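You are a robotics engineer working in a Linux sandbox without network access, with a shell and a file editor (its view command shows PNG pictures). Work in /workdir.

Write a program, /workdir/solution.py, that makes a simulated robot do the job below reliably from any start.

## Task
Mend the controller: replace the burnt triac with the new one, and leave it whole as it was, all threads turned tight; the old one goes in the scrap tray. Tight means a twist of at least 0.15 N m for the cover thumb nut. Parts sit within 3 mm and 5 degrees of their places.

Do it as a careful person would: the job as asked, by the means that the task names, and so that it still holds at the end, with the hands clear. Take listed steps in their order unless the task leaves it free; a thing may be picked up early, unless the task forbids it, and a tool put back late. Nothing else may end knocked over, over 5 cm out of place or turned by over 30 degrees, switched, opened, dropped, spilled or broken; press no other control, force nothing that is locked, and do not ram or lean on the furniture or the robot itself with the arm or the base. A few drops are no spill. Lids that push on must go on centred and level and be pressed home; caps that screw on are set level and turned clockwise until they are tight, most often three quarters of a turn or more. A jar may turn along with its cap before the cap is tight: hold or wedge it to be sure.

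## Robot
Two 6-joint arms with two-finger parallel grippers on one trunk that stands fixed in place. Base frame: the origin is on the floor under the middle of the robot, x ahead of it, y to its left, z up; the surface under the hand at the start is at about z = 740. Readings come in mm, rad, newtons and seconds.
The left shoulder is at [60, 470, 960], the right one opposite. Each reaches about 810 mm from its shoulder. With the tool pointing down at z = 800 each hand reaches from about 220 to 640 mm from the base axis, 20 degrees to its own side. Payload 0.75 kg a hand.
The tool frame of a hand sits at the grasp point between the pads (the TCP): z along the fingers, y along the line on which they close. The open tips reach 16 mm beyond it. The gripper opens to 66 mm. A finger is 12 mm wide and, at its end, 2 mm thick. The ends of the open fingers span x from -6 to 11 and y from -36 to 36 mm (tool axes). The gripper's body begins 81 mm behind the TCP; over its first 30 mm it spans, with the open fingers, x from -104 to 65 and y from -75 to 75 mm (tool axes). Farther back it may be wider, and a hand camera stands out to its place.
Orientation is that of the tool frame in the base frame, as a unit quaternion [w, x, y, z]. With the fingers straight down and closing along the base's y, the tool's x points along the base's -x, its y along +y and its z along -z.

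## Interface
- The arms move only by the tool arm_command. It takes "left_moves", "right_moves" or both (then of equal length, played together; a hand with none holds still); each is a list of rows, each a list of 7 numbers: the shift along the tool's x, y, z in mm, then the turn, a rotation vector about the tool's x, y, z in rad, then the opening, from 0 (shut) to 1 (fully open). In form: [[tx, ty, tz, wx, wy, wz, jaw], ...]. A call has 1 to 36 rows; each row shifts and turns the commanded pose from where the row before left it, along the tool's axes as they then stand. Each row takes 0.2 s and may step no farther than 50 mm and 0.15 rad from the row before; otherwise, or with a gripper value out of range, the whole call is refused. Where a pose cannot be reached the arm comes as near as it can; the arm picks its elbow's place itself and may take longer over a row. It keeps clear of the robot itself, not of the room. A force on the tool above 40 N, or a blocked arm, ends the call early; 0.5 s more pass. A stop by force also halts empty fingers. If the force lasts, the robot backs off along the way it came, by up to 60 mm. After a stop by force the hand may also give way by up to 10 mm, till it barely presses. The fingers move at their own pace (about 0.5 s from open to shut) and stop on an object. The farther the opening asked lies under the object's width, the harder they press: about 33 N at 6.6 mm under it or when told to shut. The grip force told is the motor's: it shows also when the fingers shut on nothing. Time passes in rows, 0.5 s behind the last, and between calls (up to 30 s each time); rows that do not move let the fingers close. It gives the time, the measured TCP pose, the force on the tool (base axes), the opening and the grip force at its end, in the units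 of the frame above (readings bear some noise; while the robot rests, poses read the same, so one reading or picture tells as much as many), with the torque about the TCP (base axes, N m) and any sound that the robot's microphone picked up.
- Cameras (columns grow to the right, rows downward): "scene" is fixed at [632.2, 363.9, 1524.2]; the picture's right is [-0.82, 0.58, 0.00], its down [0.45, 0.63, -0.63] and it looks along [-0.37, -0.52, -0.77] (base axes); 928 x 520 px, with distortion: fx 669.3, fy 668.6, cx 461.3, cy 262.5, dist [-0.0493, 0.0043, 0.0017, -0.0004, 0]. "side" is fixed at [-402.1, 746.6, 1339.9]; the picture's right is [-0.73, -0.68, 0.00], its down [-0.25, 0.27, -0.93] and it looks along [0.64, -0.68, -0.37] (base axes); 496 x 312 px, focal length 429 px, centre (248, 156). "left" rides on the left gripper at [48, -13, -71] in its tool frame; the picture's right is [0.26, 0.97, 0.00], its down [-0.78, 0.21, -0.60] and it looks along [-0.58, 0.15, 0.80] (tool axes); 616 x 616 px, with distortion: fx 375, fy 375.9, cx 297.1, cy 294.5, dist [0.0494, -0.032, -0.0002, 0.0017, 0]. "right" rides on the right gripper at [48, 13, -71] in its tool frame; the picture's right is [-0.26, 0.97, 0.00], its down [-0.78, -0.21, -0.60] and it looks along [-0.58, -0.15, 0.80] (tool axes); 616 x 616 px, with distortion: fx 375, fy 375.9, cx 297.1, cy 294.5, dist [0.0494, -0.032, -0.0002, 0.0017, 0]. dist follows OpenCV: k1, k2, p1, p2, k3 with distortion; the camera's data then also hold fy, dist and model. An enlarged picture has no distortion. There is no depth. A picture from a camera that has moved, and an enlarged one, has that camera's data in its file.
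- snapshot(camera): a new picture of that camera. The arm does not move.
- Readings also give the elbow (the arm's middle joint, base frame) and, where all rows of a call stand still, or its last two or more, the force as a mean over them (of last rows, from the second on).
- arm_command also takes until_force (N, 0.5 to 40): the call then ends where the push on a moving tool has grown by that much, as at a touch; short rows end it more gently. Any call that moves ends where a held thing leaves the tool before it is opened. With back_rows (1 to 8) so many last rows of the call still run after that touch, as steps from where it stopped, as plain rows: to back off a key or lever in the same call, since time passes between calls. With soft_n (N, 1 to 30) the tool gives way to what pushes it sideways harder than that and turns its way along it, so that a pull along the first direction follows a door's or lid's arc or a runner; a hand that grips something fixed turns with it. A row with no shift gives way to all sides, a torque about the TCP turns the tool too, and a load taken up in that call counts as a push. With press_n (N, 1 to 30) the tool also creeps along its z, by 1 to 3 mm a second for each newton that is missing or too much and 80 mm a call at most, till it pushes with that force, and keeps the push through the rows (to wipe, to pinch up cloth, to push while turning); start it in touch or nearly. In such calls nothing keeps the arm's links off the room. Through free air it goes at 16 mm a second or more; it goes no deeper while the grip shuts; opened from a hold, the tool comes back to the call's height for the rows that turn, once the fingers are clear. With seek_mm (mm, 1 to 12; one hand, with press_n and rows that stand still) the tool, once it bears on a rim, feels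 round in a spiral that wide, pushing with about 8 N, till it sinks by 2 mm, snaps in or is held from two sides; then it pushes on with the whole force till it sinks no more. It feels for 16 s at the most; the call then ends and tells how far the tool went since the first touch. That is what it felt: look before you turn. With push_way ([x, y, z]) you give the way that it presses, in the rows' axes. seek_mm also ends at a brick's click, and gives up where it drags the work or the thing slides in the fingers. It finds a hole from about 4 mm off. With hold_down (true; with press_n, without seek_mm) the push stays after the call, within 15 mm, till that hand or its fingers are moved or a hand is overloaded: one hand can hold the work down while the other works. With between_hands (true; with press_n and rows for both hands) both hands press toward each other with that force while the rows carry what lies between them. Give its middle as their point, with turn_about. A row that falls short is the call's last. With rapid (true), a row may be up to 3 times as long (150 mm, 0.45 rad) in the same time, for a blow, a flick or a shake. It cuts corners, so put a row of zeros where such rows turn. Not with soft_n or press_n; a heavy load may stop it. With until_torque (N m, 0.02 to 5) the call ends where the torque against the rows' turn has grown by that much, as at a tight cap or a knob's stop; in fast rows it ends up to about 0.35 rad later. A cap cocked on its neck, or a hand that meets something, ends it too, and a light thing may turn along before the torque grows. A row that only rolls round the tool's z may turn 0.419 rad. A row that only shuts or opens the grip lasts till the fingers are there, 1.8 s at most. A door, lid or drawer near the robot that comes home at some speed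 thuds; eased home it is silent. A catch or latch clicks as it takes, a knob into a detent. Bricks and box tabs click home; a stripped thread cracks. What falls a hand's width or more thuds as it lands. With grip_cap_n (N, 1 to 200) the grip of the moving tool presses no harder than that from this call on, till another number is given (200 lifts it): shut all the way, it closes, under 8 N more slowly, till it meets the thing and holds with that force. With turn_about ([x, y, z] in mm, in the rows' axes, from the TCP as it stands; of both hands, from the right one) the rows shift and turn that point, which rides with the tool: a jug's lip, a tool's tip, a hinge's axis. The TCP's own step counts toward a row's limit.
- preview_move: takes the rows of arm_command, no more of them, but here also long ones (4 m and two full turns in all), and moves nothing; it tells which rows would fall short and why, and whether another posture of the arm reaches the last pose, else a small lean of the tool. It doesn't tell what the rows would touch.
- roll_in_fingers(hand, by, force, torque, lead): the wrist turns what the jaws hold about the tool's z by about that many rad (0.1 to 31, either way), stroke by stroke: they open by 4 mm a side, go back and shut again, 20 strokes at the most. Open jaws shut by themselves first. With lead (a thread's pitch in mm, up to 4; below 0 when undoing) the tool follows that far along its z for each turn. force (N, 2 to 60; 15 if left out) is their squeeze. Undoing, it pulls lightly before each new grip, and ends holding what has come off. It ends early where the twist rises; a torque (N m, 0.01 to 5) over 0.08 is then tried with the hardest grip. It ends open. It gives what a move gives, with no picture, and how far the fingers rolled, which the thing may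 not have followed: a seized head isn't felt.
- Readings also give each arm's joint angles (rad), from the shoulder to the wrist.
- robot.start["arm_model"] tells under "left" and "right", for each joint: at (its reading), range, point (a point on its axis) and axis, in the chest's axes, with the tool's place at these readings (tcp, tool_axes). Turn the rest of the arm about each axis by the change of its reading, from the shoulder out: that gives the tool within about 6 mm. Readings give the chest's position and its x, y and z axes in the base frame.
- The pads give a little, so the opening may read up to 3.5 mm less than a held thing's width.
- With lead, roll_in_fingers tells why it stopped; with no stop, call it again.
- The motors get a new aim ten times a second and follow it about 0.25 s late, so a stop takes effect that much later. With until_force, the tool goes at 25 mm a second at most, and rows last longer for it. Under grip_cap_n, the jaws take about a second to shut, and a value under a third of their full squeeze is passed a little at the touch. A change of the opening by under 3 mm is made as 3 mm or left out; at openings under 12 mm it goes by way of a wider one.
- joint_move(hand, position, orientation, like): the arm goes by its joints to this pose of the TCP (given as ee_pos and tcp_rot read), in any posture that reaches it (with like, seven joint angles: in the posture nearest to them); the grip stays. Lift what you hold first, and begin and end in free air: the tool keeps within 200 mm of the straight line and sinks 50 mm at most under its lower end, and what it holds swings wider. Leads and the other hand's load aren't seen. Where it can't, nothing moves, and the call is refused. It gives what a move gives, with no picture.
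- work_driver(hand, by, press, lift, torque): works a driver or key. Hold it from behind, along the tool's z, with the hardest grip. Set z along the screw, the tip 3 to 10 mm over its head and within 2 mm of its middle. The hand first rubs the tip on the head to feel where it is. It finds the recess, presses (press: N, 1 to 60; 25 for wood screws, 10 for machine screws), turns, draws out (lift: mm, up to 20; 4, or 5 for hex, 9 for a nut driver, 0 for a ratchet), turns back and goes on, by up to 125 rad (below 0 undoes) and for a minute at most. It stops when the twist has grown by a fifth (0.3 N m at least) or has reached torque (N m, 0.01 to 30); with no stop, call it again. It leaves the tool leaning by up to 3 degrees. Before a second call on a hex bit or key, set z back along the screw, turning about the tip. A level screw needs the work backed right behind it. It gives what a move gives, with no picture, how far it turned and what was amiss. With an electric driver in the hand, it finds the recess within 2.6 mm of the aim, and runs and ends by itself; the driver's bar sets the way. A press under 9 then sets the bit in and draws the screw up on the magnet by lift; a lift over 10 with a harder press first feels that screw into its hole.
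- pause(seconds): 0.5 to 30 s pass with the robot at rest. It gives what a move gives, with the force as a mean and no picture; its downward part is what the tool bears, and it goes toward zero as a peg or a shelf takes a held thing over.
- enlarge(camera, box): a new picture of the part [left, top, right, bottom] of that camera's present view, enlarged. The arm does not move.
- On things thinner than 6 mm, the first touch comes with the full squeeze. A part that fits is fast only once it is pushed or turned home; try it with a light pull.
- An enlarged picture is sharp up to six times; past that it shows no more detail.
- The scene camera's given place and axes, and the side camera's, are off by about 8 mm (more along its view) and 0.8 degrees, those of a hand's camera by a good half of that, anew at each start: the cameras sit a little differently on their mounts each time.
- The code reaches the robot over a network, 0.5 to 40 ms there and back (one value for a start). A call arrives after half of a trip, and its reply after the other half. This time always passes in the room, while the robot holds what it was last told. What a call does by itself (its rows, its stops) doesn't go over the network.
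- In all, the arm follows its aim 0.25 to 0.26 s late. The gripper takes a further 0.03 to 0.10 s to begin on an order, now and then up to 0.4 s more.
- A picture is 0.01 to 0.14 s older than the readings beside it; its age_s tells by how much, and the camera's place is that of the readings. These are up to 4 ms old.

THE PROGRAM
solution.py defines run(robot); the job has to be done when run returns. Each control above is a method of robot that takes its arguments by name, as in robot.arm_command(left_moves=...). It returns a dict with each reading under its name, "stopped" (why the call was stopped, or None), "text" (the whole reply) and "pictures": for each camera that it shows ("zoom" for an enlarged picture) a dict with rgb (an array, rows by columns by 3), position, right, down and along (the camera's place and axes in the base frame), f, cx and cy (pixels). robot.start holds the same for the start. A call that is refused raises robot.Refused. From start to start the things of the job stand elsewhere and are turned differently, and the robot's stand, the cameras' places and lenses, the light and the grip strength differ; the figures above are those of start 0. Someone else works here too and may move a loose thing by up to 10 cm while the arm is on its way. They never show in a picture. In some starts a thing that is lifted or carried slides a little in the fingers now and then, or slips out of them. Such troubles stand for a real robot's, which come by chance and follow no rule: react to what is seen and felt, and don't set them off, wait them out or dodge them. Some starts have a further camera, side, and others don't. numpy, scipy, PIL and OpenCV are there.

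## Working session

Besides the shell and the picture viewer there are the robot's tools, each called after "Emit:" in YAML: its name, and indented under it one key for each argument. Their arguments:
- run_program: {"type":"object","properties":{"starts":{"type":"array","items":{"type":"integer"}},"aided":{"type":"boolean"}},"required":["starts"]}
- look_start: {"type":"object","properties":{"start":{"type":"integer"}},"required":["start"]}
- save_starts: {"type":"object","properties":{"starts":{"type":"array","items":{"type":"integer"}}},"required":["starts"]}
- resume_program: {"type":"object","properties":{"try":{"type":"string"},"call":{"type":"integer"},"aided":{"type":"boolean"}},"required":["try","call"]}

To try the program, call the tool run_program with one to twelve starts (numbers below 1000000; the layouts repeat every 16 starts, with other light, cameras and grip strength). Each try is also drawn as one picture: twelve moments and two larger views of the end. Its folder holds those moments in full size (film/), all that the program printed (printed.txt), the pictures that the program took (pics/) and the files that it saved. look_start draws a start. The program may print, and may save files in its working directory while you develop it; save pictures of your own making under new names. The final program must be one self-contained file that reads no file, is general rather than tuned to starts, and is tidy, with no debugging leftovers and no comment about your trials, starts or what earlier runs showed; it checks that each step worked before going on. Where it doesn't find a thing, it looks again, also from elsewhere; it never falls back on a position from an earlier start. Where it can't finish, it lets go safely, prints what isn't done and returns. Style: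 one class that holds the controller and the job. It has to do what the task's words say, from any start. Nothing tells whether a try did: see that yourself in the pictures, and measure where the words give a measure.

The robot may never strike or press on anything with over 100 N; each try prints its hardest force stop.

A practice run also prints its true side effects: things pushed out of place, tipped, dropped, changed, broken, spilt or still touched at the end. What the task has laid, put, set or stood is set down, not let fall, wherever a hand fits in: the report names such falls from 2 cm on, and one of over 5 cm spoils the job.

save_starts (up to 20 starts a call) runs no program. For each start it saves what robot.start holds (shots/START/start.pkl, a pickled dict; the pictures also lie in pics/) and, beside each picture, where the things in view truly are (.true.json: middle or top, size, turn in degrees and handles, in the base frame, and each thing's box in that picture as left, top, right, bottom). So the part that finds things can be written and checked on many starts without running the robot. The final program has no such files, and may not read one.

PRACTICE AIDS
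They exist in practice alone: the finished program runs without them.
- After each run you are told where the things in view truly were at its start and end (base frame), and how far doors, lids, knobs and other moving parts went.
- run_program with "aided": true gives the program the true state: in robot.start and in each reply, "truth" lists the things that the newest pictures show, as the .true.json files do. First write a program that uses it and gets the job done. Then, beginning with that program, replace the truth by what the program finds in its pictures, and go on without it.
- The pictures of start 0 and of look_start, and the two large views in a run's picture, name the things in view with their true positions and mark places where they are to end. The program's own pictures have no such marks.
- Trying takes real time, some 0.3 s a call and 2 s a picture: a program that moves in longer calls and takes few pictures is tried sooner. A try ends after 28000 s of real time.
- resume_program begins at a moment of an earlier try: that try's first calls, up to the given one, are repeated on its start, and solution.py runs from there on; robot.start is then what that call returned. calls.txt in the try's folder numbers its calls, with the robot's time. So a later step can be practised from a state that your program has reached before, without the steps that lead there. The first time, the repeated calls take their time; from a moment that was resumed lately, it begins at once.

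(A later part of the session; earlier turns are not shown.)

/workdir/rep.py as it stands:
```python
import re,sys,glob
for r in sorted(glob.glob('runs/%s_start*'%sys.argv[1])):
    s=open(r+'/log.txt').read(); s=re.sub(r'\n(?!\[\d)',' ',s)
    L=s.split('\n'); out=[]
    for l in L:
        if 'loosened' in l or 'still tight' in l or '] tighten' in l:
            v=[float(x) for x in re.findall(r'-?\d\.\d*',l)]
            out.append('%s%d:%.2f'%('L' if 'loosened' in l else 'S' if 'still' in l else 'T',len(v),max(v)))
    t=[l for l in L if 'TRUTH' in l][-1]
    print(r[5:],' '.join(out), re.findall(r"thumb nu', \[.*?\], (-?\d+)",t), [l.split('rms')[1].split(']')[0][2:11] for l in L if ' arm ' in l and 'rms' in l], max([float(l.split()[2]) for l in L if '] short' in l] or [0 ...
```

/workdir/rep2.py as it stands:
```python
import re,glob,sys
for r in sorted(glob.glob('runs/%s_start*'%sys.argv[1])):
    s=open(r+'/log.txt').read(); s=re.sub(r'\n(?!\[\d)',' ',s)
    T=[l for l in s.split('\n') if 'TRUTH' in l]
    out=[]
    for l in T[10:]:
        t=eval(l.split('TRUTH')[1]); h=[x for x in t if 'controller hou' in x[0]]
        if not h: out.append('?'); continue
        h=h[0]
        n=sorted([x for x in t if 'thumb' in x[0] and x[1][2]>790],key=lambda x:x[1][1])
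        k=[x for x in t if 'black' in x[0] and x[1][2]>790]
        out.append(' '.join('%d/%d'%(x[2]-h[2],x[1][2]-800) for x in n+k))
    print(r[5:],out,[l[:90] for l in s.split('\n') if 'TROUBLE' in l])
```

Emit:
run_program:
  starts: [135,136,137,138,139,140,141,142,143,144,145,146]
  aided: true

```text
start 135: the program ran to its end; ended at 973 s after 815 calls; force stops 0; side effects: none; picture: runs/065_start135/film.png
truly, at the start (base frame, mm): cream cover middle [444.0, -47.0, 790.0], turned -90.0 degrees; triac middle [292.0, 121.0, 759.0], turned -110.0 degrees; cover thumb nut middle [444.0, 19.0, 801.0], turned -90.0 degrees; cover thumb nut middle [444.0, -113.0, 801.0], turned -90.0 degrees; black controller knob middle [444.0, -73.0, 807.0], turned -90.0 degrees; scrap tray top [478.0, 117.0, 755.0], turned 125.0 degrees; controller housing middle [444.0, -47.0, 781.0], turned -90.0 degrees; scrap tray middle [478.0, 117.0, 760.0], turned 125.0 degrees; green project board middle [399.0, -47.0, 751.0], turned -90.0 degrees; controller leaflet middle [668.0, -34.0, 873.0], turned -92.0 degrees
truly, at the end (base frame, mm): cream cover middle [440.0, -49.0, 790.0], turned -89.0 degrees; triac middle [440.0, -19.0, 772.0], turned -90.0 degrees; cover thumb nut middle [440.0, 17.0, 801.0], turned -21.0 degrees; cover thumb nut middle [441.0, -115.0, 801.0], turned -72.0 degrees; black controller knob middle [440.0, -75.0, 807.0], turned -89.0 degrees; burnt triac middle [477.0, 119.0, 766.0], turned -91.0 degrees; scrap tray top [478.0, 117.0, 755.0], turned 125.0 degrees; scrap tray middle [478.0, 117.0, 760.0], turned 125.0 degrees; controller housing middle [440.0, -49.0, 781.0], turned -90.0 degrees; green project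 board middle [400.0, -46.0, 751.0], turned -90.0 degrees; blue t-shirt middle [603.0, 485.0, 786.0], its own corners (two of the hem, then the upper outer ends) [[560.0, 387.0, 742.0], [578.0, 418.0, 741.0], [642.0, 388.0, 770.0], [628.0, 389.0, 744.0]], the middle of its top edge [624.0, 543.0, 819.0], 12% lying open; controller leaflet middle [668.0, -34.0, 873.0], turned -92.0 degrees
[815] ALL DONE

start 136: the program ran to its end; ended at 975 s after 792 calls; force stops 0; side effects: none; picture: runs/065_start136/film.png
truly, at the start (base frame, mm): cream cover middle [444.0, -97.0, 790.0], turned -90.0 degrees; triac middle [301.0, 94.0, 759.0], turned -178.0 degrees; cover thumb nut middle [444.0, -31.0, 801.0], turned -90.0 degrees; cover thumb nut middle [444.0, -163.0, 801.0], turned -90.0 degrees; black controller knob middle [444.0, -123.0, 807.0], turned -90.0 degrees; scrap tray top [407.0, 101.0, 755.0], turned 23.0 degrees; scrap tray middle [407.0, 101.0, 760.0], turned 23.0 degrees; controller housing middle [444.0, -97.0, 781.0], turned -90.0 degrees; green project board middle [399.0, -97.0, 751.0], turned -90.0 degrees
truly, at the end (base frame, mm): cream cover middle [440.0, -102.0, 790.0], turned -90.0 degrees; triac middle [439.0, -72.0, 772.0], turned -90.0 degrees; cover thumb nut middle [439.0, -36.0, 801.0], turned -39.0 degrees; cover thumb nut middle [439.0, -168.0, 801.0], turned -42.0 degrees; black controller knob middle [439.0, -128.0, 807.0], turned -88.0 degrees; burnt triac middle [408.0, 100.0, 766.0], turned -89.0 degrees; scrap tray top [407.0, 101.0, 755.0], turned 23.0 degrees; scrap tray middle [407.0, 101.0, 760.0], turned 23.0 degrees; controller housing middle [439.0, -102.0, 781.0], turned -90.0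 degrees; green project board middle [400.0, -97.0, 751.0], turned -90.0 degrees; blue t-shirt middle [603.0, 435.0, 786.0], its own corners (two of the hem, then the upper outer ends) [[560.0, 337.0, 742.0], [578.0, 368.0, 741.0], [642.0, 338.0, 770.0], [628.0, 339.0, 744.0]], the middle of its top edge [624.0, 493.0, 819.0], 12% lying open; controller leaflet middle [722.0, -103.0, 873.0], turned -91.0 degrees
[381] Trouble: the new triac is not where it was.
[792] ALL DONE

start 137: the program ran to its end; ended at 918 s after 780 calls; force stops 0; side effects: none; picture: runs/065_start137/film.png
truly, at the start (base frame, mm): cream cover middle [444.0, -97.0, 790.0], turned -90.0 degrees; triac middle [309.0, 38.0, 759.0], turned -66.0 degrees; cover thumb nut middle [444.0, -31.0, 801.0], turned -90.0 degrees; cover thumb nut middle [444.0, -163.0, 801.0], turned -90.0 degrees; black controller knob middle [444.0, -123.0, 807.0], turned -90.0 degrees; scrap tray top [394.0, 75.0, 755.0], turned -13.0 degrees; scrap tray middle [394.0, 75.0, 760.0], turned -13.0 degrees; controller housing middle [444.0, -97.0, 781.0], turned -90.0 degrees; green project board middle [399.0, -97.0, 751.0], turned -90.0 degrees; controller leaflet middle [727.0, -96.0, 873.0], turned -91.0 degrees
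truly, at the end (base frame, mm): cream cover middle [439.0, -102.0, 790.0], turned -90.0 degrees; triac middle [438.0, -72.0, 772.0], turned -89.0 degrees; cover thumb nut middle [438.0, -36.0, 801.0], turned 36.0 degrees; cover thumb nut middle [439.0, -168.0, 801.0], turned -39.0 degrees; black controller knob middle [439.0, -128.0, 807.0], turned -89.0 degrees; burnt triac middle [394.0, 75.0, 766.0], turned -90.0 degrees; scrap tray top [394.0, 75.0, 755.0], turned -13.0 degrees; scrap tray middle [394.0, 75.0, 760.0], turned -13.0 degrees; controller housing middle [439.0, -102.0, 781.0], turned -89.0 degrees; green project board middle [400.0, -97.0, 751.0], turned -90.0 degrees; blue t-shirt middle [603.0, 434.0, 786.0], its own corners (two of the hem, then the upper outer ends) [[561.0, 336.0, 742.0], [579.0, 368.0, 741.0], [642.0, 337.0, 770.0], [629.0, 338.0, 744.0]], the middle of its top edge [624.0, 493.0, 819.0], 12% lying open
[295] Trouble: the left nut has slipped out of the fingers.
[780] ALL DONE

start 138: the program ran to its end; ended at 963 s after 810 calls; force stops 0; side effects: none; picture: runs/065_start138/film.png
truly, at the start (base frame, mm): cream cover middle [444.0, -97.0, 790.0], turned -90.0 degrees; triac middle [354.0, 81.0, 759.0], turned 124.0 degrees; cover thumb nut middle [444.0, -31.0, 801.0], turned -90.0 degrees; cover thumb nut middle [444.0, -163.0, 801.0], turned -90.0 degrees; black controller knob middle [444.0, -123.0, 807.0], turned -90.0 degrees; scrap tray top [449.0, 108.0, 755.0], turned -90.0 degrees; scrap tray middle [449.0, 108.0, 760.0], turned -90.0 degrees; controller housing middle [444.0, -97.0, 781.0], turned -90.0 degrees; green project board middle [399.0, -97.0, 751.0], turned -90.0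 degrees; controller leaflet middle [711.0, -108.0, 873.0], turned -84.0 degrees
truly, at the end (base frame, mm): cream cover middle [441.0, -101.0, 790.0], turned -90.0 degrees; triac middle [441.0, -71.0, 772.0], turned -90.0 degrees; cover thumb nut middle [441.0, -35.0, 801.0], turned -26.0 degrees; cover thumb nut middle [441.0, -167.0, 801.0], turned -33.0 degrees; black controller knob middle [441.0, -127.0, 807.0], turned -89.0 degrees; scrap tray top [449.0, 108.0, 755.0], turned -90.0 degrees; scrap tray middle [449.0, 108.0, 760.0], turned -90.0 degrees; controller housing middle [441.0, -101.0, 781.0], turned -90.0 degrees; green project board middle [400.0, -97.0, 751.0], turned -90.0 degrees; blue t-shirt middle [603.0, 434.0, 786.0], its own corners (two of the hem, then the upper outer ends) [[561.0, 336.0, 742.0], [579.0, 368.0, 741.0], [642.0, 337.0, 770.0], [629.0, 338.0, 744.0]], the middle of its top edge [624.0, 493.0, 819.0], 12% lying open; controller leaflet middle [711.0, -108.0, 873.0], turned -84.0 degrees
[810] ALL DONE

start 139: the program ran to its end; ended at 942 s after 779 calls; force stops 0; side effects: none; picture: runs/065_start139/film.png
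truly, at the start (base frame, mm): cream cover middle [444.0, -47.0, 790.0], turned -90.0 degrees; triac middle [307.0, 110.0, 759.0], turned -100.0 degrees; cover thumb nut middle [444.0, 19.0, 801.0], turned -90.0 degrees; cover thumb nut middle [444.0, -113.0, 801.0], turned -90.0 degrees; black controller knob middle [444.0, -73.0, 807.0], turned -90.0 degrees; scrap tray top [449.0, 158.0, 755.0], turned -90.0 degrees; controller housing middle [444.0, -47.0, 781.0], turned -90.0 degrees; green project board middle [399.0, -47.0, 751.0], turned -90.0 degrees; scrap tray middle [449.0, 158.0, 760.0], turned -90.0 degrees; controller leaflet middle [691.0, -39.0, 873.0], turned -80.0 degrees
truly, at the end (base frame, mm): cream cover middle [442.0, -53.0, 790.0], turned -90.0 degrees; triac middle [442.0, -23.0, 772.0], turned -90.0 degrees; cover thumb nut middle [442.0, 13.0, 801.0], turned -38.0 degrees; cover thumb nut middle [443.0, -119.0, 801.0], turned -7.0 degrees; black controller knob middle [442.0, -79.0, 807.0], turned -91.0 degrees; burnt triac middle [451.0, 159.0, 766.0], turned -87.0 degrees; scrap tray top [449.0, 159.0, 755.0], turned -90.0 degrees; scrap tray middle [449.0, 159.0, 760.0], turned -90.0 degrees; controller housing middle [442.0, -53.0, 781.0], turned -90.0 degrees; green project board middle [400.0, -46.0, 751.0], turned -90.0 degrees; blue t-shirt middle [603.0, 484.0, 786.0], its own corners (two of the hem, then the upper outer ends) [[561.0, 386.0, 742.0], [579.0, 418.0, 741.0], [642.0, 387.0, 770.0], [629.0, 388.0, 744.0]], the middle of its top edge [624.0, 543.0, 819.0], 12% lying open; controller leaflet middle [691.0, -39.0, 873.0], turned -80.0 degrees
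[779] ALL DONE

start 140: the program ran to its end; ended at 891 s after 748 calls; force stops 0; side effects: none; picture: runs/065_start140/film.png
truly, at the start (base frame, mm): cream cover middle [444.0, -47.0, 790.0], turned -90.0 degrees; triac middle [304.0, 71.0, 759.0], turned -17.0 degrees; cover thumb nut middle [444.0, 19.0, 801.0], turned -90.0 degrees; cover thumb nut middle [444.0, -113.0, 801.0], turned -90.0 degrees; black controller knob middle [444.0, -73.0, 807.0], turned -90.0 degrees; scrap tray top [429.0, 139.0, 755.0], turned -85.0 degrees; scrap tray middle [429.0, 139.0, 760.0], turned -85.0 degrees; controller housing middle [444.0, -47.0, 781.0], turned -90.0 degrees; green project board middle [399.0, -47.0, 751.0], turned -90.0 degrees
truly, at the end (base frame, mm): cream cover middle [440.0, -49.0, 790.0], turned -89.0 degrees; triac middle [439.0, -20.0, 772.0], turned -89.0 degrees; cover thumb nut middle [438.0, 16.0, 801.0], turned -2.0 degrees; cover thumb nut middle [440.0, -116.0, 801.0], turned -41.0 degrees; black controller knob middle [439.0, -76.0, 807.0], turned -105.0 degrees; burnt triac middle [429.0, 139.0, 766.0], turned -91.0 degrees; scrap tray top [429.0, 139.0, 755.0], turned -85.0 degrees; scrap tray middle [429.0, 139.0, 760.0], turned -85.0 degrees; controller housing middle [439.0, -50.0, 781.0], turned -89.0 degrees; green project board middle [400.0, -46.0, 751.0], turned -90.0 degrees
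[748] ALL DONE

start 141: the program ran to its end; ended at 510 s after 441 calls; force stops 1, the hardest at 40 N; side effects: mend box was pushed out of place; picture: runs/065_start141/film.png
truly, at the start (base frame, mm): cream cover middle [444.0, -97.0, 790.0], turned -90.0 degrees; triac middle [299.0, 47.0, 759.0], turned 54.0 degrees; cover thumb nut middle [444.0, -31.0, 801.0], turned -90.0 degrees; cover thumb nut middle [444.0, -163.0, 801.0], turned -90.0 degrees; black controller knob middle [444.0, -123.0, 807.0], turned -90.0 degrees; scrap tray top [435.0, 87.0, 755.0], turned -4.0 degrees; scrap tray middle [435.0, 87.0, 760.0], turned -4.0 degrees; controller housing middle [444.0, -97.0, 781.0], turned -90.0 degrees; green project board middle [399.0, -97.0, 751.0], turned -90.0 degrees; controller leaflet middle [693.0, -85.0, 873.0], turned -91.0 degrees
truly, at the end (base frame, mm): cream cover middle [458.0, -268.0, 768.0], turned -90.0 degrees; triac middle [299.0, 47.0, 759.0], turned 54.0 degrees; cover thumb nut middle [334.0, -346.0, 757.0], turned -46.0 degrees; cover thumb nut middle [324.0, -216.0, 757.0], turned -51.0 degrees; black controller knob middle [372.0, -278.0, 760.0], turned -98.0 degrees; burnt triac middle [394.0, -73.0, 772.0], turned -92.0 degrees; scrap tray top [435.0, 87.0, 755.0], turned -4.0 degrees; controller housing middle [393.0, -103.0, 781.0], turned -92.0 degrees; green project board middle [400.0, -96.0, 751.0], turned -90.0 degrees; scrap tray middle [435.0, 87.0, 760.0], turned -4.0 degrees; controller leaflet middle [693.0, -85.0, 873.0], turned -91.0 degrees
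[89] Trouble: the left hand is held up.
[356] Trouble: the left hand is held up.
[376] Trouble: the left hand is held up.
[402] Trouble: the left hand is held up.
[407] Trouble: the left hand is held up.
[430] Trouble: the left hand is held up.
[435] Trouble: the left hand is held up.
[441] NOT DONE put the burnt triac in the tray

start 142: the program ran to its end; ended at 1004 s after 839 calls; force stops 0; side effects: none; picture: runs/065_start142/film.png
truly, at the start (base frame, mm): cream cover middle [444.0, -97.0, 790.0], turned -90.0 degrees; triac middle [301.0, 50.0, 759.0], turned 62.0 degrees; cover thumb nut middle [444.0, -31.0, 801.0], turned -90.0 degrees; cover thumb nut middle [444.0, -163.0, 801.0], turned -90.0 degrees; black controller knob middle [444.0, -123.0, 807.0], turned -90.0 degrees; scrap tray top [404.0, 120.0, 755.0], turned -109.0 degrees; scrap tray middle [404.0, 120.0, 760.0], turned -109.0 degrees; controller housing middle [444.0, -97.0, 781.0], turned -90.0 degrees; green project board middle [399.0, -97.0, 751.0], turned -90.0 degrees; controller leaflet middle [642.0, -105.0, 873.0], turned -92.0 degrees
truly, at the end (base frame, mm): cream cover middle [441.0, -100.0, 790.0], turned -90.0 degrees; triac middle [441.0, -71.0, 772.0], turned -90.0 degrees; cover thumb nut middle [441.0, -35.0, 801.0], turned -38.0 degrees; cover thumb nut middle [441.0, -167.0, 801.0], turned -37.0 degrees; black controller knob middle [441.0, -127.0, 807.0], turned -88.0 degrees; burnt triac middle [404.0, 121.0, 766.0], turned -91.0 degrees; scrap tray top [404.0, 120.0, 755.0], turned -109.0 degrees; scrap tray middle [404.0, 120.0, 760.0], turned -109.0 degrees; controller housing middle [441.0, -101.0, 781.0], turned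 -90.0 degrees; green project board middle [400.0, -96.0, 751.0], turned -90.0 degrees; controller leaflet middle [642.0, -105.0, 873.0], turned -92.0 degrees; blue t-shirt middle [603.0, 434.0, 786.0], its own corners (two of the hem, then the upper outer ends) [[561.0, 336.0, 742.0], [579.0, 368.0, 741.0], [642.0, 337.0, 770.0], [629.0, 338.0, 744.0]], the middle of its top edge [624.0, 493.0, 819.0], 12% lying open
[465] Trouble: the right hand closed to 0 mm on a thing of 24 mm.
[476] Trouble: the right nut is not where it was.
[625] Trouble: the left nut has slipped out of the fingers.
[839] ALL DONE

start 143: the program ran to its end; ended at 954 s after 792 calls; force stops 0; side effects: none; picture: runs/065_start143/film.png
truly, at the start (base frame, mm): cream cover middle [444.0, -97.0, 790.0], turned -90.0 degrees; triac middle [368.0, 115.0, 759.0], turned -41.0 degrees; cover thumb nut middle [444.0, -31.0, 801.0], turned -90.0 degrees; cover thumb nut middle [444.0, -163.0, 801.0], turned -90.0 degrees; black controller knob middle [444.0, -123.0, 807.0], turned -90.0 degrees; scrap tray top [449.0, 108.0, 755.0], turned -90.0 degrees; scrap tray middle [449.0, 108.0, 760.0], turned -90.0 degrees; controller housing middle [444.0, -97.0, 781.0], turned -90.0 degrees; green project board middle [399.0, -97.0, 751.0], turned -90.0 degrees; controller leaflet middle [685.0, -108.0, 873.0], turned -88.0 degrees
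truly, at the end (base frame, mm): cream cover middle [438.0, -100.0, 790.0], turned -89.0 degrees; triac middle [437.0, -70.0, 772.0], turned -90.0 degrees; cover thumb nut middle [437.0, -34.0, 801.0], turned -45.0 degrees; cover thumb nut middle [438.0, -166.0, 801.0], turned -38.0 degrees; black controller knob middle [437.0, -126.0, 807.0], turned -90.0 degrees; burnt triac middle [449.0, 109.0, 766.0], turned -94.0 degrees; scrap tray top [449.0, 108.0, 755.0], turned -90.0 degrees; scrap tray middle [449.0, 108.0, 760.0], turned -90.0 degrees; controller housing middle [437.0, -100.0, 781.0], turned -90.0 degrees; green project board middle [400.0, -96.0, 751.0], turned -90.0 degrees; blue t-shirt middle [603.0, 434.0, 786.0], its own corners (two of the hem, then the upper outer ends) [[561.0, 336.0, 742.0], [579.0, 368.0, 741.0], [642.0, 337.0, 770.0], [629.0, 338.0, 744.0]], the middle of its top edge [624.0, 493.0, 819.0], 12% lying open; controller leaflet middle [685.0, -108.0, 873.0], turned -88.0 degrees
[374] Trouble: the new triac is not where it was.
[792] ALL DONE

start 144: the program ran to its end; ended at 977 s after 847 calls; force stops 0; side effects: none; picture: runs/065_start144/film.png
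truly, at the start (base frame, mm): cream cover middle [444.0, -97.0, 790.0], turned -90.0 degrees; triac middle [312.0, 59.0, 759.0], turned 140.0 degrees; cover thumb nut middle [444.0, -31.0, 801.0], turned -90.0 degrees; cover thumb nut middle [444.0, -163.0, 801.0], turned -90.0 degrees; black controller knob middle [444.0, -123.0, 807.0], turned -90.0 degrees; scrap tray top [412.0, 108.0, 755.0], turned -8.0 degrees; controller housing middle [444.0, -97.0, 781.0], turned -90.0 degrees; green project board middle [399.0, -97.0, 751.0], turned -90.0 degrees; scrap tray middle [412.0, 108.0, 760.0], turned -8.0 degrees; controller leaflet middle [648.0, -118.0, 873.0], turned -90.0 degrees
truly, at the end (base frame, mm): cream cover middle [440.0, -101.0, 790.0], turned -90.0 degrees; triac middle [440.0, -72.0, 772.0], turned -90.0 degrees; cover thumb nut middle [440.0, -36.0, 801.0], turned -70.0 degrees; cover thumb nut middle [440.0, -168.0, 801.0], turned -40.0 degrees; black controller knob middle [440.0, -128.0, 807.0], turned -90.0 degrees; burnt triac middle [414.0, 110.0, 766.0], turned -93.0 degrees; scrap tray top [413.0, 108.0, 755.0], turned -8.0 degrees; scrap tray middle [413.0, 108.0, 760.0], turned -8.0 degrees; controller housing middle [440.0, -102.0, 781.0], turned -90.0 degrees; green project board middle [400.0, -96.0, 751.0], turned -90.0 degrees; controller leaflet middle [648.0, -118.0, 873.0], turned -90.0 degrees; blue t-shirt middle [603.0, 434.0, 786.0], its own corners (two of the hem, then the upper outer ends) [[561.0, 336.0, 742.0], [579.0, 368.0, 741.0], [642.0, 337.0, 770.0], [629.0, 338.0, 744.0]], the middle of its top edge [624.0, 493.0, 819.0], 12% lying open
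[399] Trouble: the new triac is not where it was.
[524] Trouble: the right nut sits askew in the fingers.
[847] ALL DONE

start 145: the program ran to its end; ended at 1033 s after 856 calls; force stops 0; side effects: none; picture: runs/065_start145/film.png
truly, at the start (base frame, mm): cream cover middle [494.0, -97.0, 790.0], turned -90.0 degrees; triac middle [372.0, 55.0, 759.0], turned 120.0 degrees; cover thumb nut middle [494.0, -31.0, 801.0], turned -90.0 degrees; cover thumb nut middle [494.0, -163.0, 801.0], turned -90.0 degrees; black controller knob middle [494.0, -123.0, 807.0], turned -90.0 degrees; scrap tray top [454.0, 115.0, 755.0], turned 86.0 degrees; scrap tray middle [454.0, 115.0, 760.0], turned 86.0 degrees; green project board middle [449.0, -97.0, 751.0], turned -90.0 degrees; controller housing middle [494.0, -97.0, 781.0], turned -90.0 degrees; controller leaflet middle [734.0, -91.0, 873.0], turned -99.0 degrees
truly, at the end (base frame, mm): cream cover middle [491.0, -103.0, 790.0], turned -90.0 degrees; triac middle [490.0, -73.0, 772.0], turned -90.0 degrees; cover thumb nut middle [489.0, -37.0, 801.0], turned -40.0 degrees; cover thumb nut middle [490.0, -169.0, 801.0], turned -9.0 degrees; black controller knob middle [490.0, -129.0, 807.0], turned -95.0 degrees; burnt triac middle [453.0, 114.0, 766.0], turned -86.0 degrees; scrap tray top [454.0, 115.0, 755.0], turned 86.0 degrees; scrap tray middle [454.0, 115.0, 760.0], turned 86.0 degrees; green project board middle [450.0, -97.0, 751.0], turned -90.0 degrees; controller housing middle [490.0, -103.0, 781.0], turned -90.0 degrees; blue t-shirt middle [653.0, 434.0, 786.0], its own corners (two of the hem, then the upper outer ends) [[611.0, 336.0, 742.0], [629.0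, 368.0, 741.0], [692.0, 337.0, 770.0], [679.0, 338.0, 744.0]], the middle of its top edge [674.0, 493.0, 819.0], 12% lying open
[201] Trouble: the right nut has slipped out of the fingers.
[856] ALL DONE

start 146: the program ran to its end; ended at 1064 s after 872 calls; force stops 0; side effects: none; picture: runs/065_start146/film.png
truly, at the start (base frame, mm): cream cover middle [444.0, -47.0, 790.0], turned -90.0 degrees; triac middle [292.0, 87.0, 759.0], turned -49.0 degrees; cover thumb nut middle [444.0, 19.0, 801.0], turned -90.0 degrees; cover thumb nut middle [444.0, -113.0, 801.0], turned -90.0 degrees; black controller knob middle [444.0, -73.0, 807.0], turned -90.0 degrees; scrap tray top [449.0, 158.0, 755.0], turned -90.0 degrees; scrap tray middle [449.0, 158.0, 760.0], turned -90.0 degrees; controller housing middle [444.0, -47.0, 781.0], turned -90.0 degrees; green project board middle [399.0, -47.0, 751.0], turned -90.0 degrees; controller leaflet middle [705.0, -39.0, 873.0], turned -81.0 degrees; blue t-shirt middle [603.0, 484.0, 786.0], its own corners (two of the hem, then the upper outer ends) [[561.0, 386.0, 742.0], [579.0, 418.0, 741.0], [642.0, 387.0, 770.0], [629.0, 388.0, 744.0]], the middle of its top edge [624.0, 543.0, 819.0], 12% lying open
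truly, at the end (base frame, mm): cream cover middle [439.0, -49.0, 790.0], turned -89.0 degrees; triac middle [438.0, -20.0, 772.0], turned -90.0 degrees; cover thumb nut middle [437.0, 16.0, 801.0], turned -73.0 degrees; cover thumb nut middle [438.0, -116.0, 801.0], turned -40.0 degrees; black controller knob middle [438.0, -76.0, 807.0], turned -132.0 degrees; burnt triac middle [449.0, 160.0, 766.0], turned -88.0 degrees; scrap tray top [449.0, 158.0, 755.0], turned -90.0 degrees; scrap tray middle [449.0, 158.0, 760.0], turned -90.0 degrees; controller housing middle [438.0, -50.0, 781.0], turned -89.0 degrees; green project board middle [399.0, -46.0, 751.0], turned -90.0 degrees; blue t-shirt middle [603.0, 484.0, 786.0], its own corners (two of the hem, then the upper outer ends) [[561.0, 386.0, 742.0], [579.0, 418.0, 741.0], [642.0, 387.0, 770.0], [629.0, 388.0, 744.0]], the middle of its top edge [624.0, 543.0, 819.0], 12% lying open
[711] Trouble: the knob has slipped out of the fingers.
[872] ALL DONE
```

```bash
cd /workdir; python3 rep2.py 065; python3 rep.py 065; grep -v TRUTH runs/065_start141/log.txt | cut -c1-260 | sed -n 1,140p
```

```text
065_start135 ['19/1', '19/1 69/1', '19/1 69/1 1/7', '19/1 68/1 1/7', '18/1 68/1 1/7', '18/1 69/1 1/7'] []
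065_start136 ['51/1', '51/1 52/1', '51/1 52/1 2/7', '51/1 51/1 2/7', '48/1 51/1 2/7', '48/1 51/1 2/7'] ["[381] TROUBLE Trouble: the new triac is not where it was. ['fit_new_triac', 'fetch', 'take"]
065_start137 ['51/1', '51/1 130/1', '51/1 130/1 1/7', '51/1 126/1 1/7', '50/1 126/1 0/7', '50/1 125/1 0/7'] ["[295] TROUBLE Trouble: the left nut has slipped out of the fingers. ['<lambda>', 'unscrew'"]
065_start138 ['58/1', '57/1 65/1', '57/1 65/1 1/7', '58/1 64/1 1/7', '57/1 63/1 1/7', '57/1 64/1 1/7'] []
065_start139 ['84/1', '84/1 53/1', '84/1 53/1 -1/7', '84/1 52/1 -1/7', '83/1 52/1 -1/7', '83/1 52/1 -1/7'] []
065_start140 ['49/1', '49/1 89/1', '49/1 89/1 -16/7', '49/1 87/1 -16/7', '48/1 87/1 -16/7', '48/1 87/1 -16/7'] []
065_start141 [] ["[89] TROUBLE Trouble: the left hand is held up. ['take_knob_off', 'withdraw', 'travel', 'm", "[356] TROUBLE Trouble: the left hand is held up. ['scrap_old_triac', 'hover_over', 'travel", "[376] TROUBLE Trouble: the left hand is held up. ['scrap_old_triac', 'hover_over', 'travel", "[402] TROUBLE Trouble: the left hand is held up. ['recover', 'retrieve', 'search', 'travel", "[407] TROUBLE Trouble: the left hand is held up. ['recover', 'retrieve', 'search', 'travel", "[430] TROUBLE Trouble: the left hand is held up. ['recover', 'retrieve', 'search', 'travel", "[435] TROUBLE Trouble: the left hand is held up. ['recover', 'retrieve', 'search', 'travel"]
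065_start142 ['53/1', '53/1 52/1', '53/1 52/1 2/7', '53/1 52/1 2/7', '53/1 52/1 2/7', '53/1 52/1 2/7'] ["[465] TROUBLE Trouble: the right hand closed to 0 mm on a thing of 24 mm. ['<lambda>', 'sc", "[476] TROUBLE Trouble: the right nut is not where it was. ['<lambda>', 'screw_on', 'fetch'", "[625] TROUBLE Trouble: the left nut has slipped out of the fingers. ['<lambda>', 'screw_on"]
065_start143 ['53/1', '53/1 46/1', '53/1 46/1 -1/7', '53/1 44/1 -1/7', '52/1 45/1 -1/7', '52/1 45/1 0/7'] ["[374] TROUBLE Trouble: the new triac is not where it was. ['fit_new_triac', 'fetch', 'take"]
065_start144 ['51/1', '51/1 20/1', '51/1 20/1 -1/7', '51/1 19/1 -1/7', '49/1 19/1 -1/7', '50/1 20/1 0/7'] ["[399] TROUBLE Trouble: the new triac is not where it was. ['fit_new_triac', 'fetch', 'take", "[524] TROUBLE Trouble: the right nut sits askew in the fingers. ['<lambda>', 'screw_on', '"]
065_start145 ['84/1', '52/1', '84/1 52/1 -6/7', '50/1 -6/7', '80/1 50/1 -6/7', '81/1 50/1 -5/7'] ["[201] TROUBLE Trouble: the right nut has slipped out of the fingers. ['<lambda>', 'unscrew"]
065_start146 ['52/1', '51/1 17/1', '52/1 18/1 -42/7', '52/1 16/1 -42/7', '49/1 16/1 -43/7', '49/1 16/1 -43/7'] ["[711] TROUBLE Trouble: the knob has slipped out of the fingers. ['put_knob_on', 'line_up',"]
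065_start135 L15:0.17 L16:0.20 T10:0.28 T9:0.30 T10:0.27 T6:0.29 ['-21', '-72'] ['1.6  1.15', '0.68 0.52'] 0
065_start136 L16:0.17 L14:0.19 T13:0.30 T3:0.33 T4:0.30 T6:0.28 ['-39', '-42'] ['0.51 0.66', '0.61 0.74'] 0
065_start137 L13:0.15 L15:0.18 T3:0.31 T10:0.29 T11:0.30 T4:0.28 ['36', '-39'] ['0.36 0.48', '0.19 0.61'] 0
065_start138 L13:0.14 L13:0.15 T13:0.28 T13:0.31 T13:0.29 T2:0.32 ['-26', '-33'] ['0.51 0.42', '0.44 0.17'] 6.595
065_start139 L19:0.20 L16:0.19 T11:0.31 T4:0.28 T4:0.28 T3:0.28 ['-38', '-7'] ['1.02 0.67', '0.54 0.75'] 6.264
065_start140 L14:0.19 L13:0.16 T4:0.28 T2:0.28 T2:0.35 T5:0.28 ['-2', '-41'] ['0.47 0.34', '0.23 0.76'] 0
065_start141 L14:0.16 L14:0.19 ['-46', '-51'] ['0.74 0.67', '0.64 0.26'] 46.508
065_start142 L16:0.17 L14:0.16 T13:0.31 T4:0.28 T4:0.31 T3:0.29 ['-38', '-37'] ['0.43 0.59', '0.56 0.7 '] 0
065_start143 L14:0.18 L14:0.15 T11:0.31 T11:0.31 T7:0.28 T4:0.27 ['-45', '-38'] ['0.25 0.62', '0.3  0.41'] 6.342
065_start144 L18:0.17 L15:0.20 T2:0.29 T3:0.27 T5:0.27 T5:0.29 ['-70', '-40'] ['1.18 1.01', '0.69 0.62'] 0
065_start145 L15:0.18 L13:0.16 T9:0.28 T2:0.28 T5:0.30 T5:0.29 ['-40', '-9'] ['0.43 0.61', '0.59 0.33'] 8.842
065_start146 L13:0.09 L13:0.15 T15:0.33 T8:0.29 T6:0.29 T5:0.29 ['-73', '-40'] ['0.25 0.56', '0.27 0.13'] 0
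[0] ===== 0 find the controller
[6] camera left [ 1.2  -3.28 -4.19] [-1.39  1.79  2.45] [1.   0.99 1.   0.98]
[12] camera right [-0.12  1.22  2.74] [-0.58 -0.74 -3.11] [0.96 1.   1.   0.98]
[14] controller? 0.690 0.958 [446.2  -89.47 752.38] 3.125
[14] controller? 0.897 0.963 [446.13 -89.4  752.5 ] -0.014
[14] mat 0.995 0.479 [-0.06 -0.1  -0.6   0.   -0.    0.  ]
[16] workplace [0.94 1.   1.   0.51] [-0.05  0.08 -0.  ]
[18] workplace [0.94 0.52 1.   0.55] [ 0.08 -0.01 -0.  ]
[20] workplace [0.9  0.93 1.   0.23] [-0.09  0.01  0.  ]
[22] workplace [0.85 0.78 0.78 0.4 ] [-0.03  0.06  0.  ]
[24] workplace [0.9  1.   0.92 0.33] [0.07 0.02 0.  ]
[26] workplace [0.93 0.98 1.   0.32] [ 0.03  0.01 -0.  ]
[28] workplace [0.96 0.61 1.   0.4 ] [-0.01 -0.   -0.  ]
[28] arm right 7 [  0.02  -0.89  -8.63  -0.32  30.26 -14.34  -0.    -0.     0.01   1.02   5.46   0.  ] rms [0.74 0.67 0.44 0.5  0.4  0.44] box [440.23 -95.92 751.7 ] 0.001
[31] workplace [0.93 1.   1.   0.48] [-0.09  0.04  0.  ]
[33] workplace [0.85 0.89 0.54 0.24] [ 0.08 -0.03  0.  ]
[35] workplace [0.87 0.95 0.8  0.37] [0.02 0.05 0.  ]
[37] workplace [0.84 1.   0.6  0.57] [-0.01 -0.   -0.  ]
[39] workplace [0.83 0.78 0.45 0.22] [-0.08  0.    0.  ]
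[39] arm left 5 [  9.28   1.38  -2.15 -37.87   1.4  -20.56  -4.33  -0.88  -0.91   6.5   -5.6   -1.03] rms [0.64 0.26 0.45 0.44 0.37 0.59] box [440.23 -95.92 751.7 ] 0.001
[40] CHECKPOINT s01 t 38.800
[40] ===== 1 find the new triac and the tray
[43]   spot tray [421.34  89.7  760.7 ] 82.569 105.371 1.000 1.000
[43] found tray [430.75  88.65 760.43] [  0.   -0.  176.6]
[48]   spot new triac [293.    50.74 759.7 ] 24.137 31.089 0.500 1.000
[48]   spot new triac [293.    50.74 759.7 ] 24.137 31.089 0.892 1.000
[48]   spot new triac [293.    50.74 759.7 ] 24.137 31.089 0.509 1.000
[48]   spot new triac [293.    50.74 759.7 ] 24.137 31.089 0.342 1.000
[48] found new triac [295.22  48.94 758.97] [106.82 -34.43 106.82]
[50] CHECKPOINT s02 t 45.900
[50] ===== 2 bring the controller within reach
[52] controller 0.904 0.804 [ 0.91  1.95 -0.22  0.51 -0.25 -0.15]
[57] gripped 57.800
[58] carried [-0.05 -5.8   1.02 -0.99  0.67 -0.68]
[63] controller 0.915 0.792 [-0.49 -1.57 -0.23  0.17 -0.17 -0.15]
[63] slid [-0.95 -7.59 -0.45  0.    0.   -0.6 ] [ 394.28 -103.51  751.24]
[64] CHECKPOINT s03 t 62.800
[64] ===== 3 pull the knob off
[67] controller 0.869 0.494 [-0.61 -1.96  0.42 -0.02  0.04  0.26]
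[72] controller 0.717 0.685 [ 1.5   3.84  0.06  0.33 -0.09 -0.61]
[77] gripped 32.400
[85] !! stopped in row 3 (left hand): the force on the tool passed its limit at 40  ['heard: pop']
[85] pulled 21 6.778 [-0.8 -1.6  2. ] 32.400
[89] short 22.096 [-4.14 -4.25 21.29] ['take_knob_off', 'withdraw', 'travel', 'move']
[89] TROUBLE Trouble: the left hand is held up. ['take_knob_off', 'withdraw', 'travel', 'move']
[93] short 20.219 [-5.2  -2.04 19.43] ['free_hands', 'withdraw', 'travel', 'move']
[95] free? 55 0
[97] hold knob 0.820 0.762 [-0.12 -0.02 -1.96  0.01  0.76  0.  ]
[99] put knob [-1.68 -0.62 -0.4  -0.11  0.14  0.28]
[105] controller? 0.953 0.944 [ 394.54 -102.    751.9 ] -0.000
[105] controller? 0.953 0.944 [ 394.53 -102.    751.91] -0.000
[105] controller? 0.743 0.944 [ 394.5  -101.97  751.97] 3.141
[106] CHECKPOINT s04 t 116.700
[106] ===== 4 unscrew the right nut
[108] controller 0.941 0.889 [-0.46 -1.87 -1.58 -0.17 -0.14  0.08]
[110] controller 0.927 0.844 [ 0.33 -0.52  1.24  0.   -0.21  0.05]
[122] sight right nut 0.940 1.000 [-0.02  0.98  0.65 -0.02 -0.04 -0.  ]
[141] loosened [0.09 0.16 0.12 0.11 0.09 0.07 0.08 0.07 0.04 0.   0.01 0.03 0.01 0.01]
[145] sight right nut 0.833 1.000 [ 1.26  0.34  0.62 -0.01  0.01 -0.  ]
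[151] stroke -5.681 6.181 [-0.06 -0.06 -0.07] 22.700
[154] sight right nut 0.869 1.000 [ 0.97 -0.34  0.55  0.06  0.   -0.  ]
[158] stroke -5.691 11.872 [ 0.11  0.08 -0.08] 22.400
[161] sight right nut 0.845 1.000 [-1.67 -0.05  0.48  0.04 -0.01 -0.  ]
[167] stroke -5.679 17.551 [ 0.15  0.   -0.1 ] 22.400
[170] sight right nut 0.821 1.000 [ 0.05 -0.25  0.65  0.07 -0.03 -0.  ]
[176] stroke -5.683 23.234 [ 0.07 -0.05 -0.05] 22.100
[179] sight right nut 0.845 1.000 [ 0.65 -0.14  0.58  0.06 -0.   -0.  ]
[183] stroke -5.680 28.914 [ 0.    0.03 -0.11] 22.400
[186] sight right nut 0.845 1.000 [-2.65 -0.07  0.51  0.04  0.01 -0.  ]
[190] stroke -5.679 34.593 [-0.04  0.   -0.03] 22.400
[193] sight right nut 0.798 1.000 [-1.39 -0.81  0.56  0.02  0.01 -0.  ]
[196] stroke -5.684 40.277 [ 0.02  0.   -0.06] 22.400
[200] comes off 0.801 0.132 [-3.69 -4.95  7.64]
[203] free? 89 0
[205] hold right nut 0.942 0.821 [ 0.46  0.01  0.3  -0.19 -0.32 -0.  ]
[207] put right nut [-0.06  0.04  0.05 -0.03 -0.12  0.03]
[211] CHECKPOINT s05 t 241.500
[211] ===== 5 unscrew the left nut
[213] controller 0.964 0.912 [ 0.44  1.01  0.11  0.16 -0.11 -1.94]
[215] controller 0.925 0.521 [ 0.67 -0.16 -0.2  -0.11 -0.18  0.05]
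[227] sight left nut 0.905 1.000 [-0.28 -0.98  0.84 -0.   -0.04 -0.  ]
[245] loosened [0.1  0.19 0.16 0.11 0.09 0.05 0.02 0.04 0.04 0.03 0.03 0.04 0.06 0.04]
[249] sight left nut 0.857 1.000 [ 1.42  1.    0.5   0.1   0.06 -0.  ]
[257] stroke -5.688 6.188 [-0.11 -0.04 -0.09] 22.100
[260] sight left nut 0.821 1.000 [ 0.05 -0.41  0.63  0.07  0.05 -0.  ]
[268] stroke -5.693 11.881 [-0.16  0.05 -0.07] 22.400
[271] sight left nut 0.869 1.000 [-2.29 -0.18  0.51  0.12  0.05 -0.  ]
[275] stroke -5.688 17.569 [-0.09 -0.2  -0.08] 22.100
[278] sight left nut 0.881 1.000 [-0.33  1.32  0.6   0.12  0.02 -0.  ]
[283] stroke -5.688 23.257 [-0.15 -0.13 -0.04] 22.100
[286] sight left nut 0.821 1.000 [-0.08  0.1   0.06  0.15  0.02 -0.  ]
[290] stroke -5.686 28.943 [-0.05 -0.15 -0.06] 22.400
[293] sight left nut 0.857 1.000 [-0.67 -0.51  0.79  0.04  0.1  -0.  ]
[298] stroke -5.689 34.632 [-0.19 -0.03 -0.06] 22.400
[301] sight left nut 0.845 1.000 [-0.67 -0.07  0.76  0.07  0.09 -0.  ]
[305] stroke -5.686 40.318 [-0.02 -0.01 -0.04] 22.400
[309] comes off 0.808 0.289 [-0.85 -4.52  7.53]
[312] free? 89 0
[313] short 6.417 [-4.9  -1.12 -3.99] ['put_down', 'carry', 'travel', 'move']
[314] hold left nut 0.913 0.821 [ 0.9   0.08  1.51  0.07 -0.4  -0.01]
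[316] put left nut [0.4  0.24 0.05 0.08 0.1  0.01]
[320] CHECKPOINT s06 t 368.200
[320] ===== 6 lift the cover off
[322] controller 0.978 0.893 [-0.43  0.7   0.67 -0.12 -0.19 -0.12]
[324] controller 1.000 0.788 [-1.05  0.46 -0.53 -0.03 -0.23  0.09]
[330] gripped 57.000
[337] hold cover 0.991 0.720 [-0.04 -0.11 -0.15  0.84 -0.08 -0.33]
[340] put cover [-0.55 -1.54 -0.4   0.26 -0.07 -0.02]
[344] CHECKPOINT s07 t 391.700
[344] ===== 7 put the burnt triac in the tray
[346] controller 0.973 0.935 [ 0.27 -0.54 -2.32  0.28 -0.01  0.01]
[354] gripped 57.800
[356] short 45.489 [  6.52 -11.81  43.44] ['scrap_old_triac', 'hover_over', 'travel', 'move']
[356] TROUBLE Trouble: the left hand is held up. ['scrap_old_triac', 'hover_over', 'travel', 'move']
[363] short 21.323 [-4.19 -4.95 20.31] ['free_hands', 'withdraw', 'travel', 'move']
[366] controller? 0.964 1.000 [ 388.89 -100.33  751.2 ] -0.029
[366] controller? 0.867 1.000 [ 388.81 -100.31  751.31] 3.113
[366] controller? 0.964 1.000 [ 388.88 -100.33  751.22] -0.029
[368] controller 0.984 0.874 [ 0.48 -1.52 -1.55  0.36 -0.01 -0.11]
[374] gripped 57.800
[376] short 46.508 [  8.   -11.14  44.44] ['scrap_old_triac', 'hover_over', 'travel', 'move']
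[376] TROUBLE Trouble: the left hand is held up. ['scrap_old_triac', 'hover_over', 'travel', 'move']
[383] short 19.804 [-3.11 -2.85 19.35] ['free_hands', 'withdraw', 'travel', 'move']
[386] controller? 0.968 1.000 [ 388.95 -101.35  750.29] -0.031
[386] controller? 0.871 1.000 [ 388.88 -101.33  750.4 ] 3.112
[386] controller? 0.968 1.000 [ 388.94 -101.35  750.3 ] -0.031
[389]   spot knob [ 369.12 -276.7   761.2 ] 33.626 34.907 0.863 1.000
[389]   spot knob [ 369.12 -276.7   761.2 ] 33.626 34.907 0.450 1.000
[389]   spot knob [ 369.12 -276.7   761.2 ] 33.626 34.907 0.336 1.000
[390]   spot knob [ 377.89 -181.69  770.7 ] 9.827 37.956 0.263 1.000
[390]   spot knob [ 377.89 -181.69  770.7 ] 9.827 37.956 0.327 1.000
[390]   spot knob [ 377.89 -181.69  770.7 ] 9.827 37.956 0.280 0.908
[391]   spot knob [ 715.86 -221.13  750.2 ] 25.445 60.297 0.351 1.000
[391]   spot knob [ 715.86 -221.13  750.2 ] 25.445 60.297 0.537 1.000
[391]   spot knob [ 715.86 -221.13  750.2 ] 25.445 60.297 0.299 1.000
[391] found knob [ 368.71 -276.11  761.46] [ 0.  0. -0.]
[395]   spot right nut [ 320.51 -214.34  758.2 ] 23.437 23.612 0.714 1.000
[395]   spot right nut [ 320.51 -214.34  758.2 ] 23.437 23.612 0.315 1.000
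[395]   spot right nut [ 320.51 -214.34  758.2 ] 23.437 23.612 0.371 1.000
[396]   spot right nut [ 451.13 -242.78  779.7 ] 13.128 15.129 0.274 1.000
```

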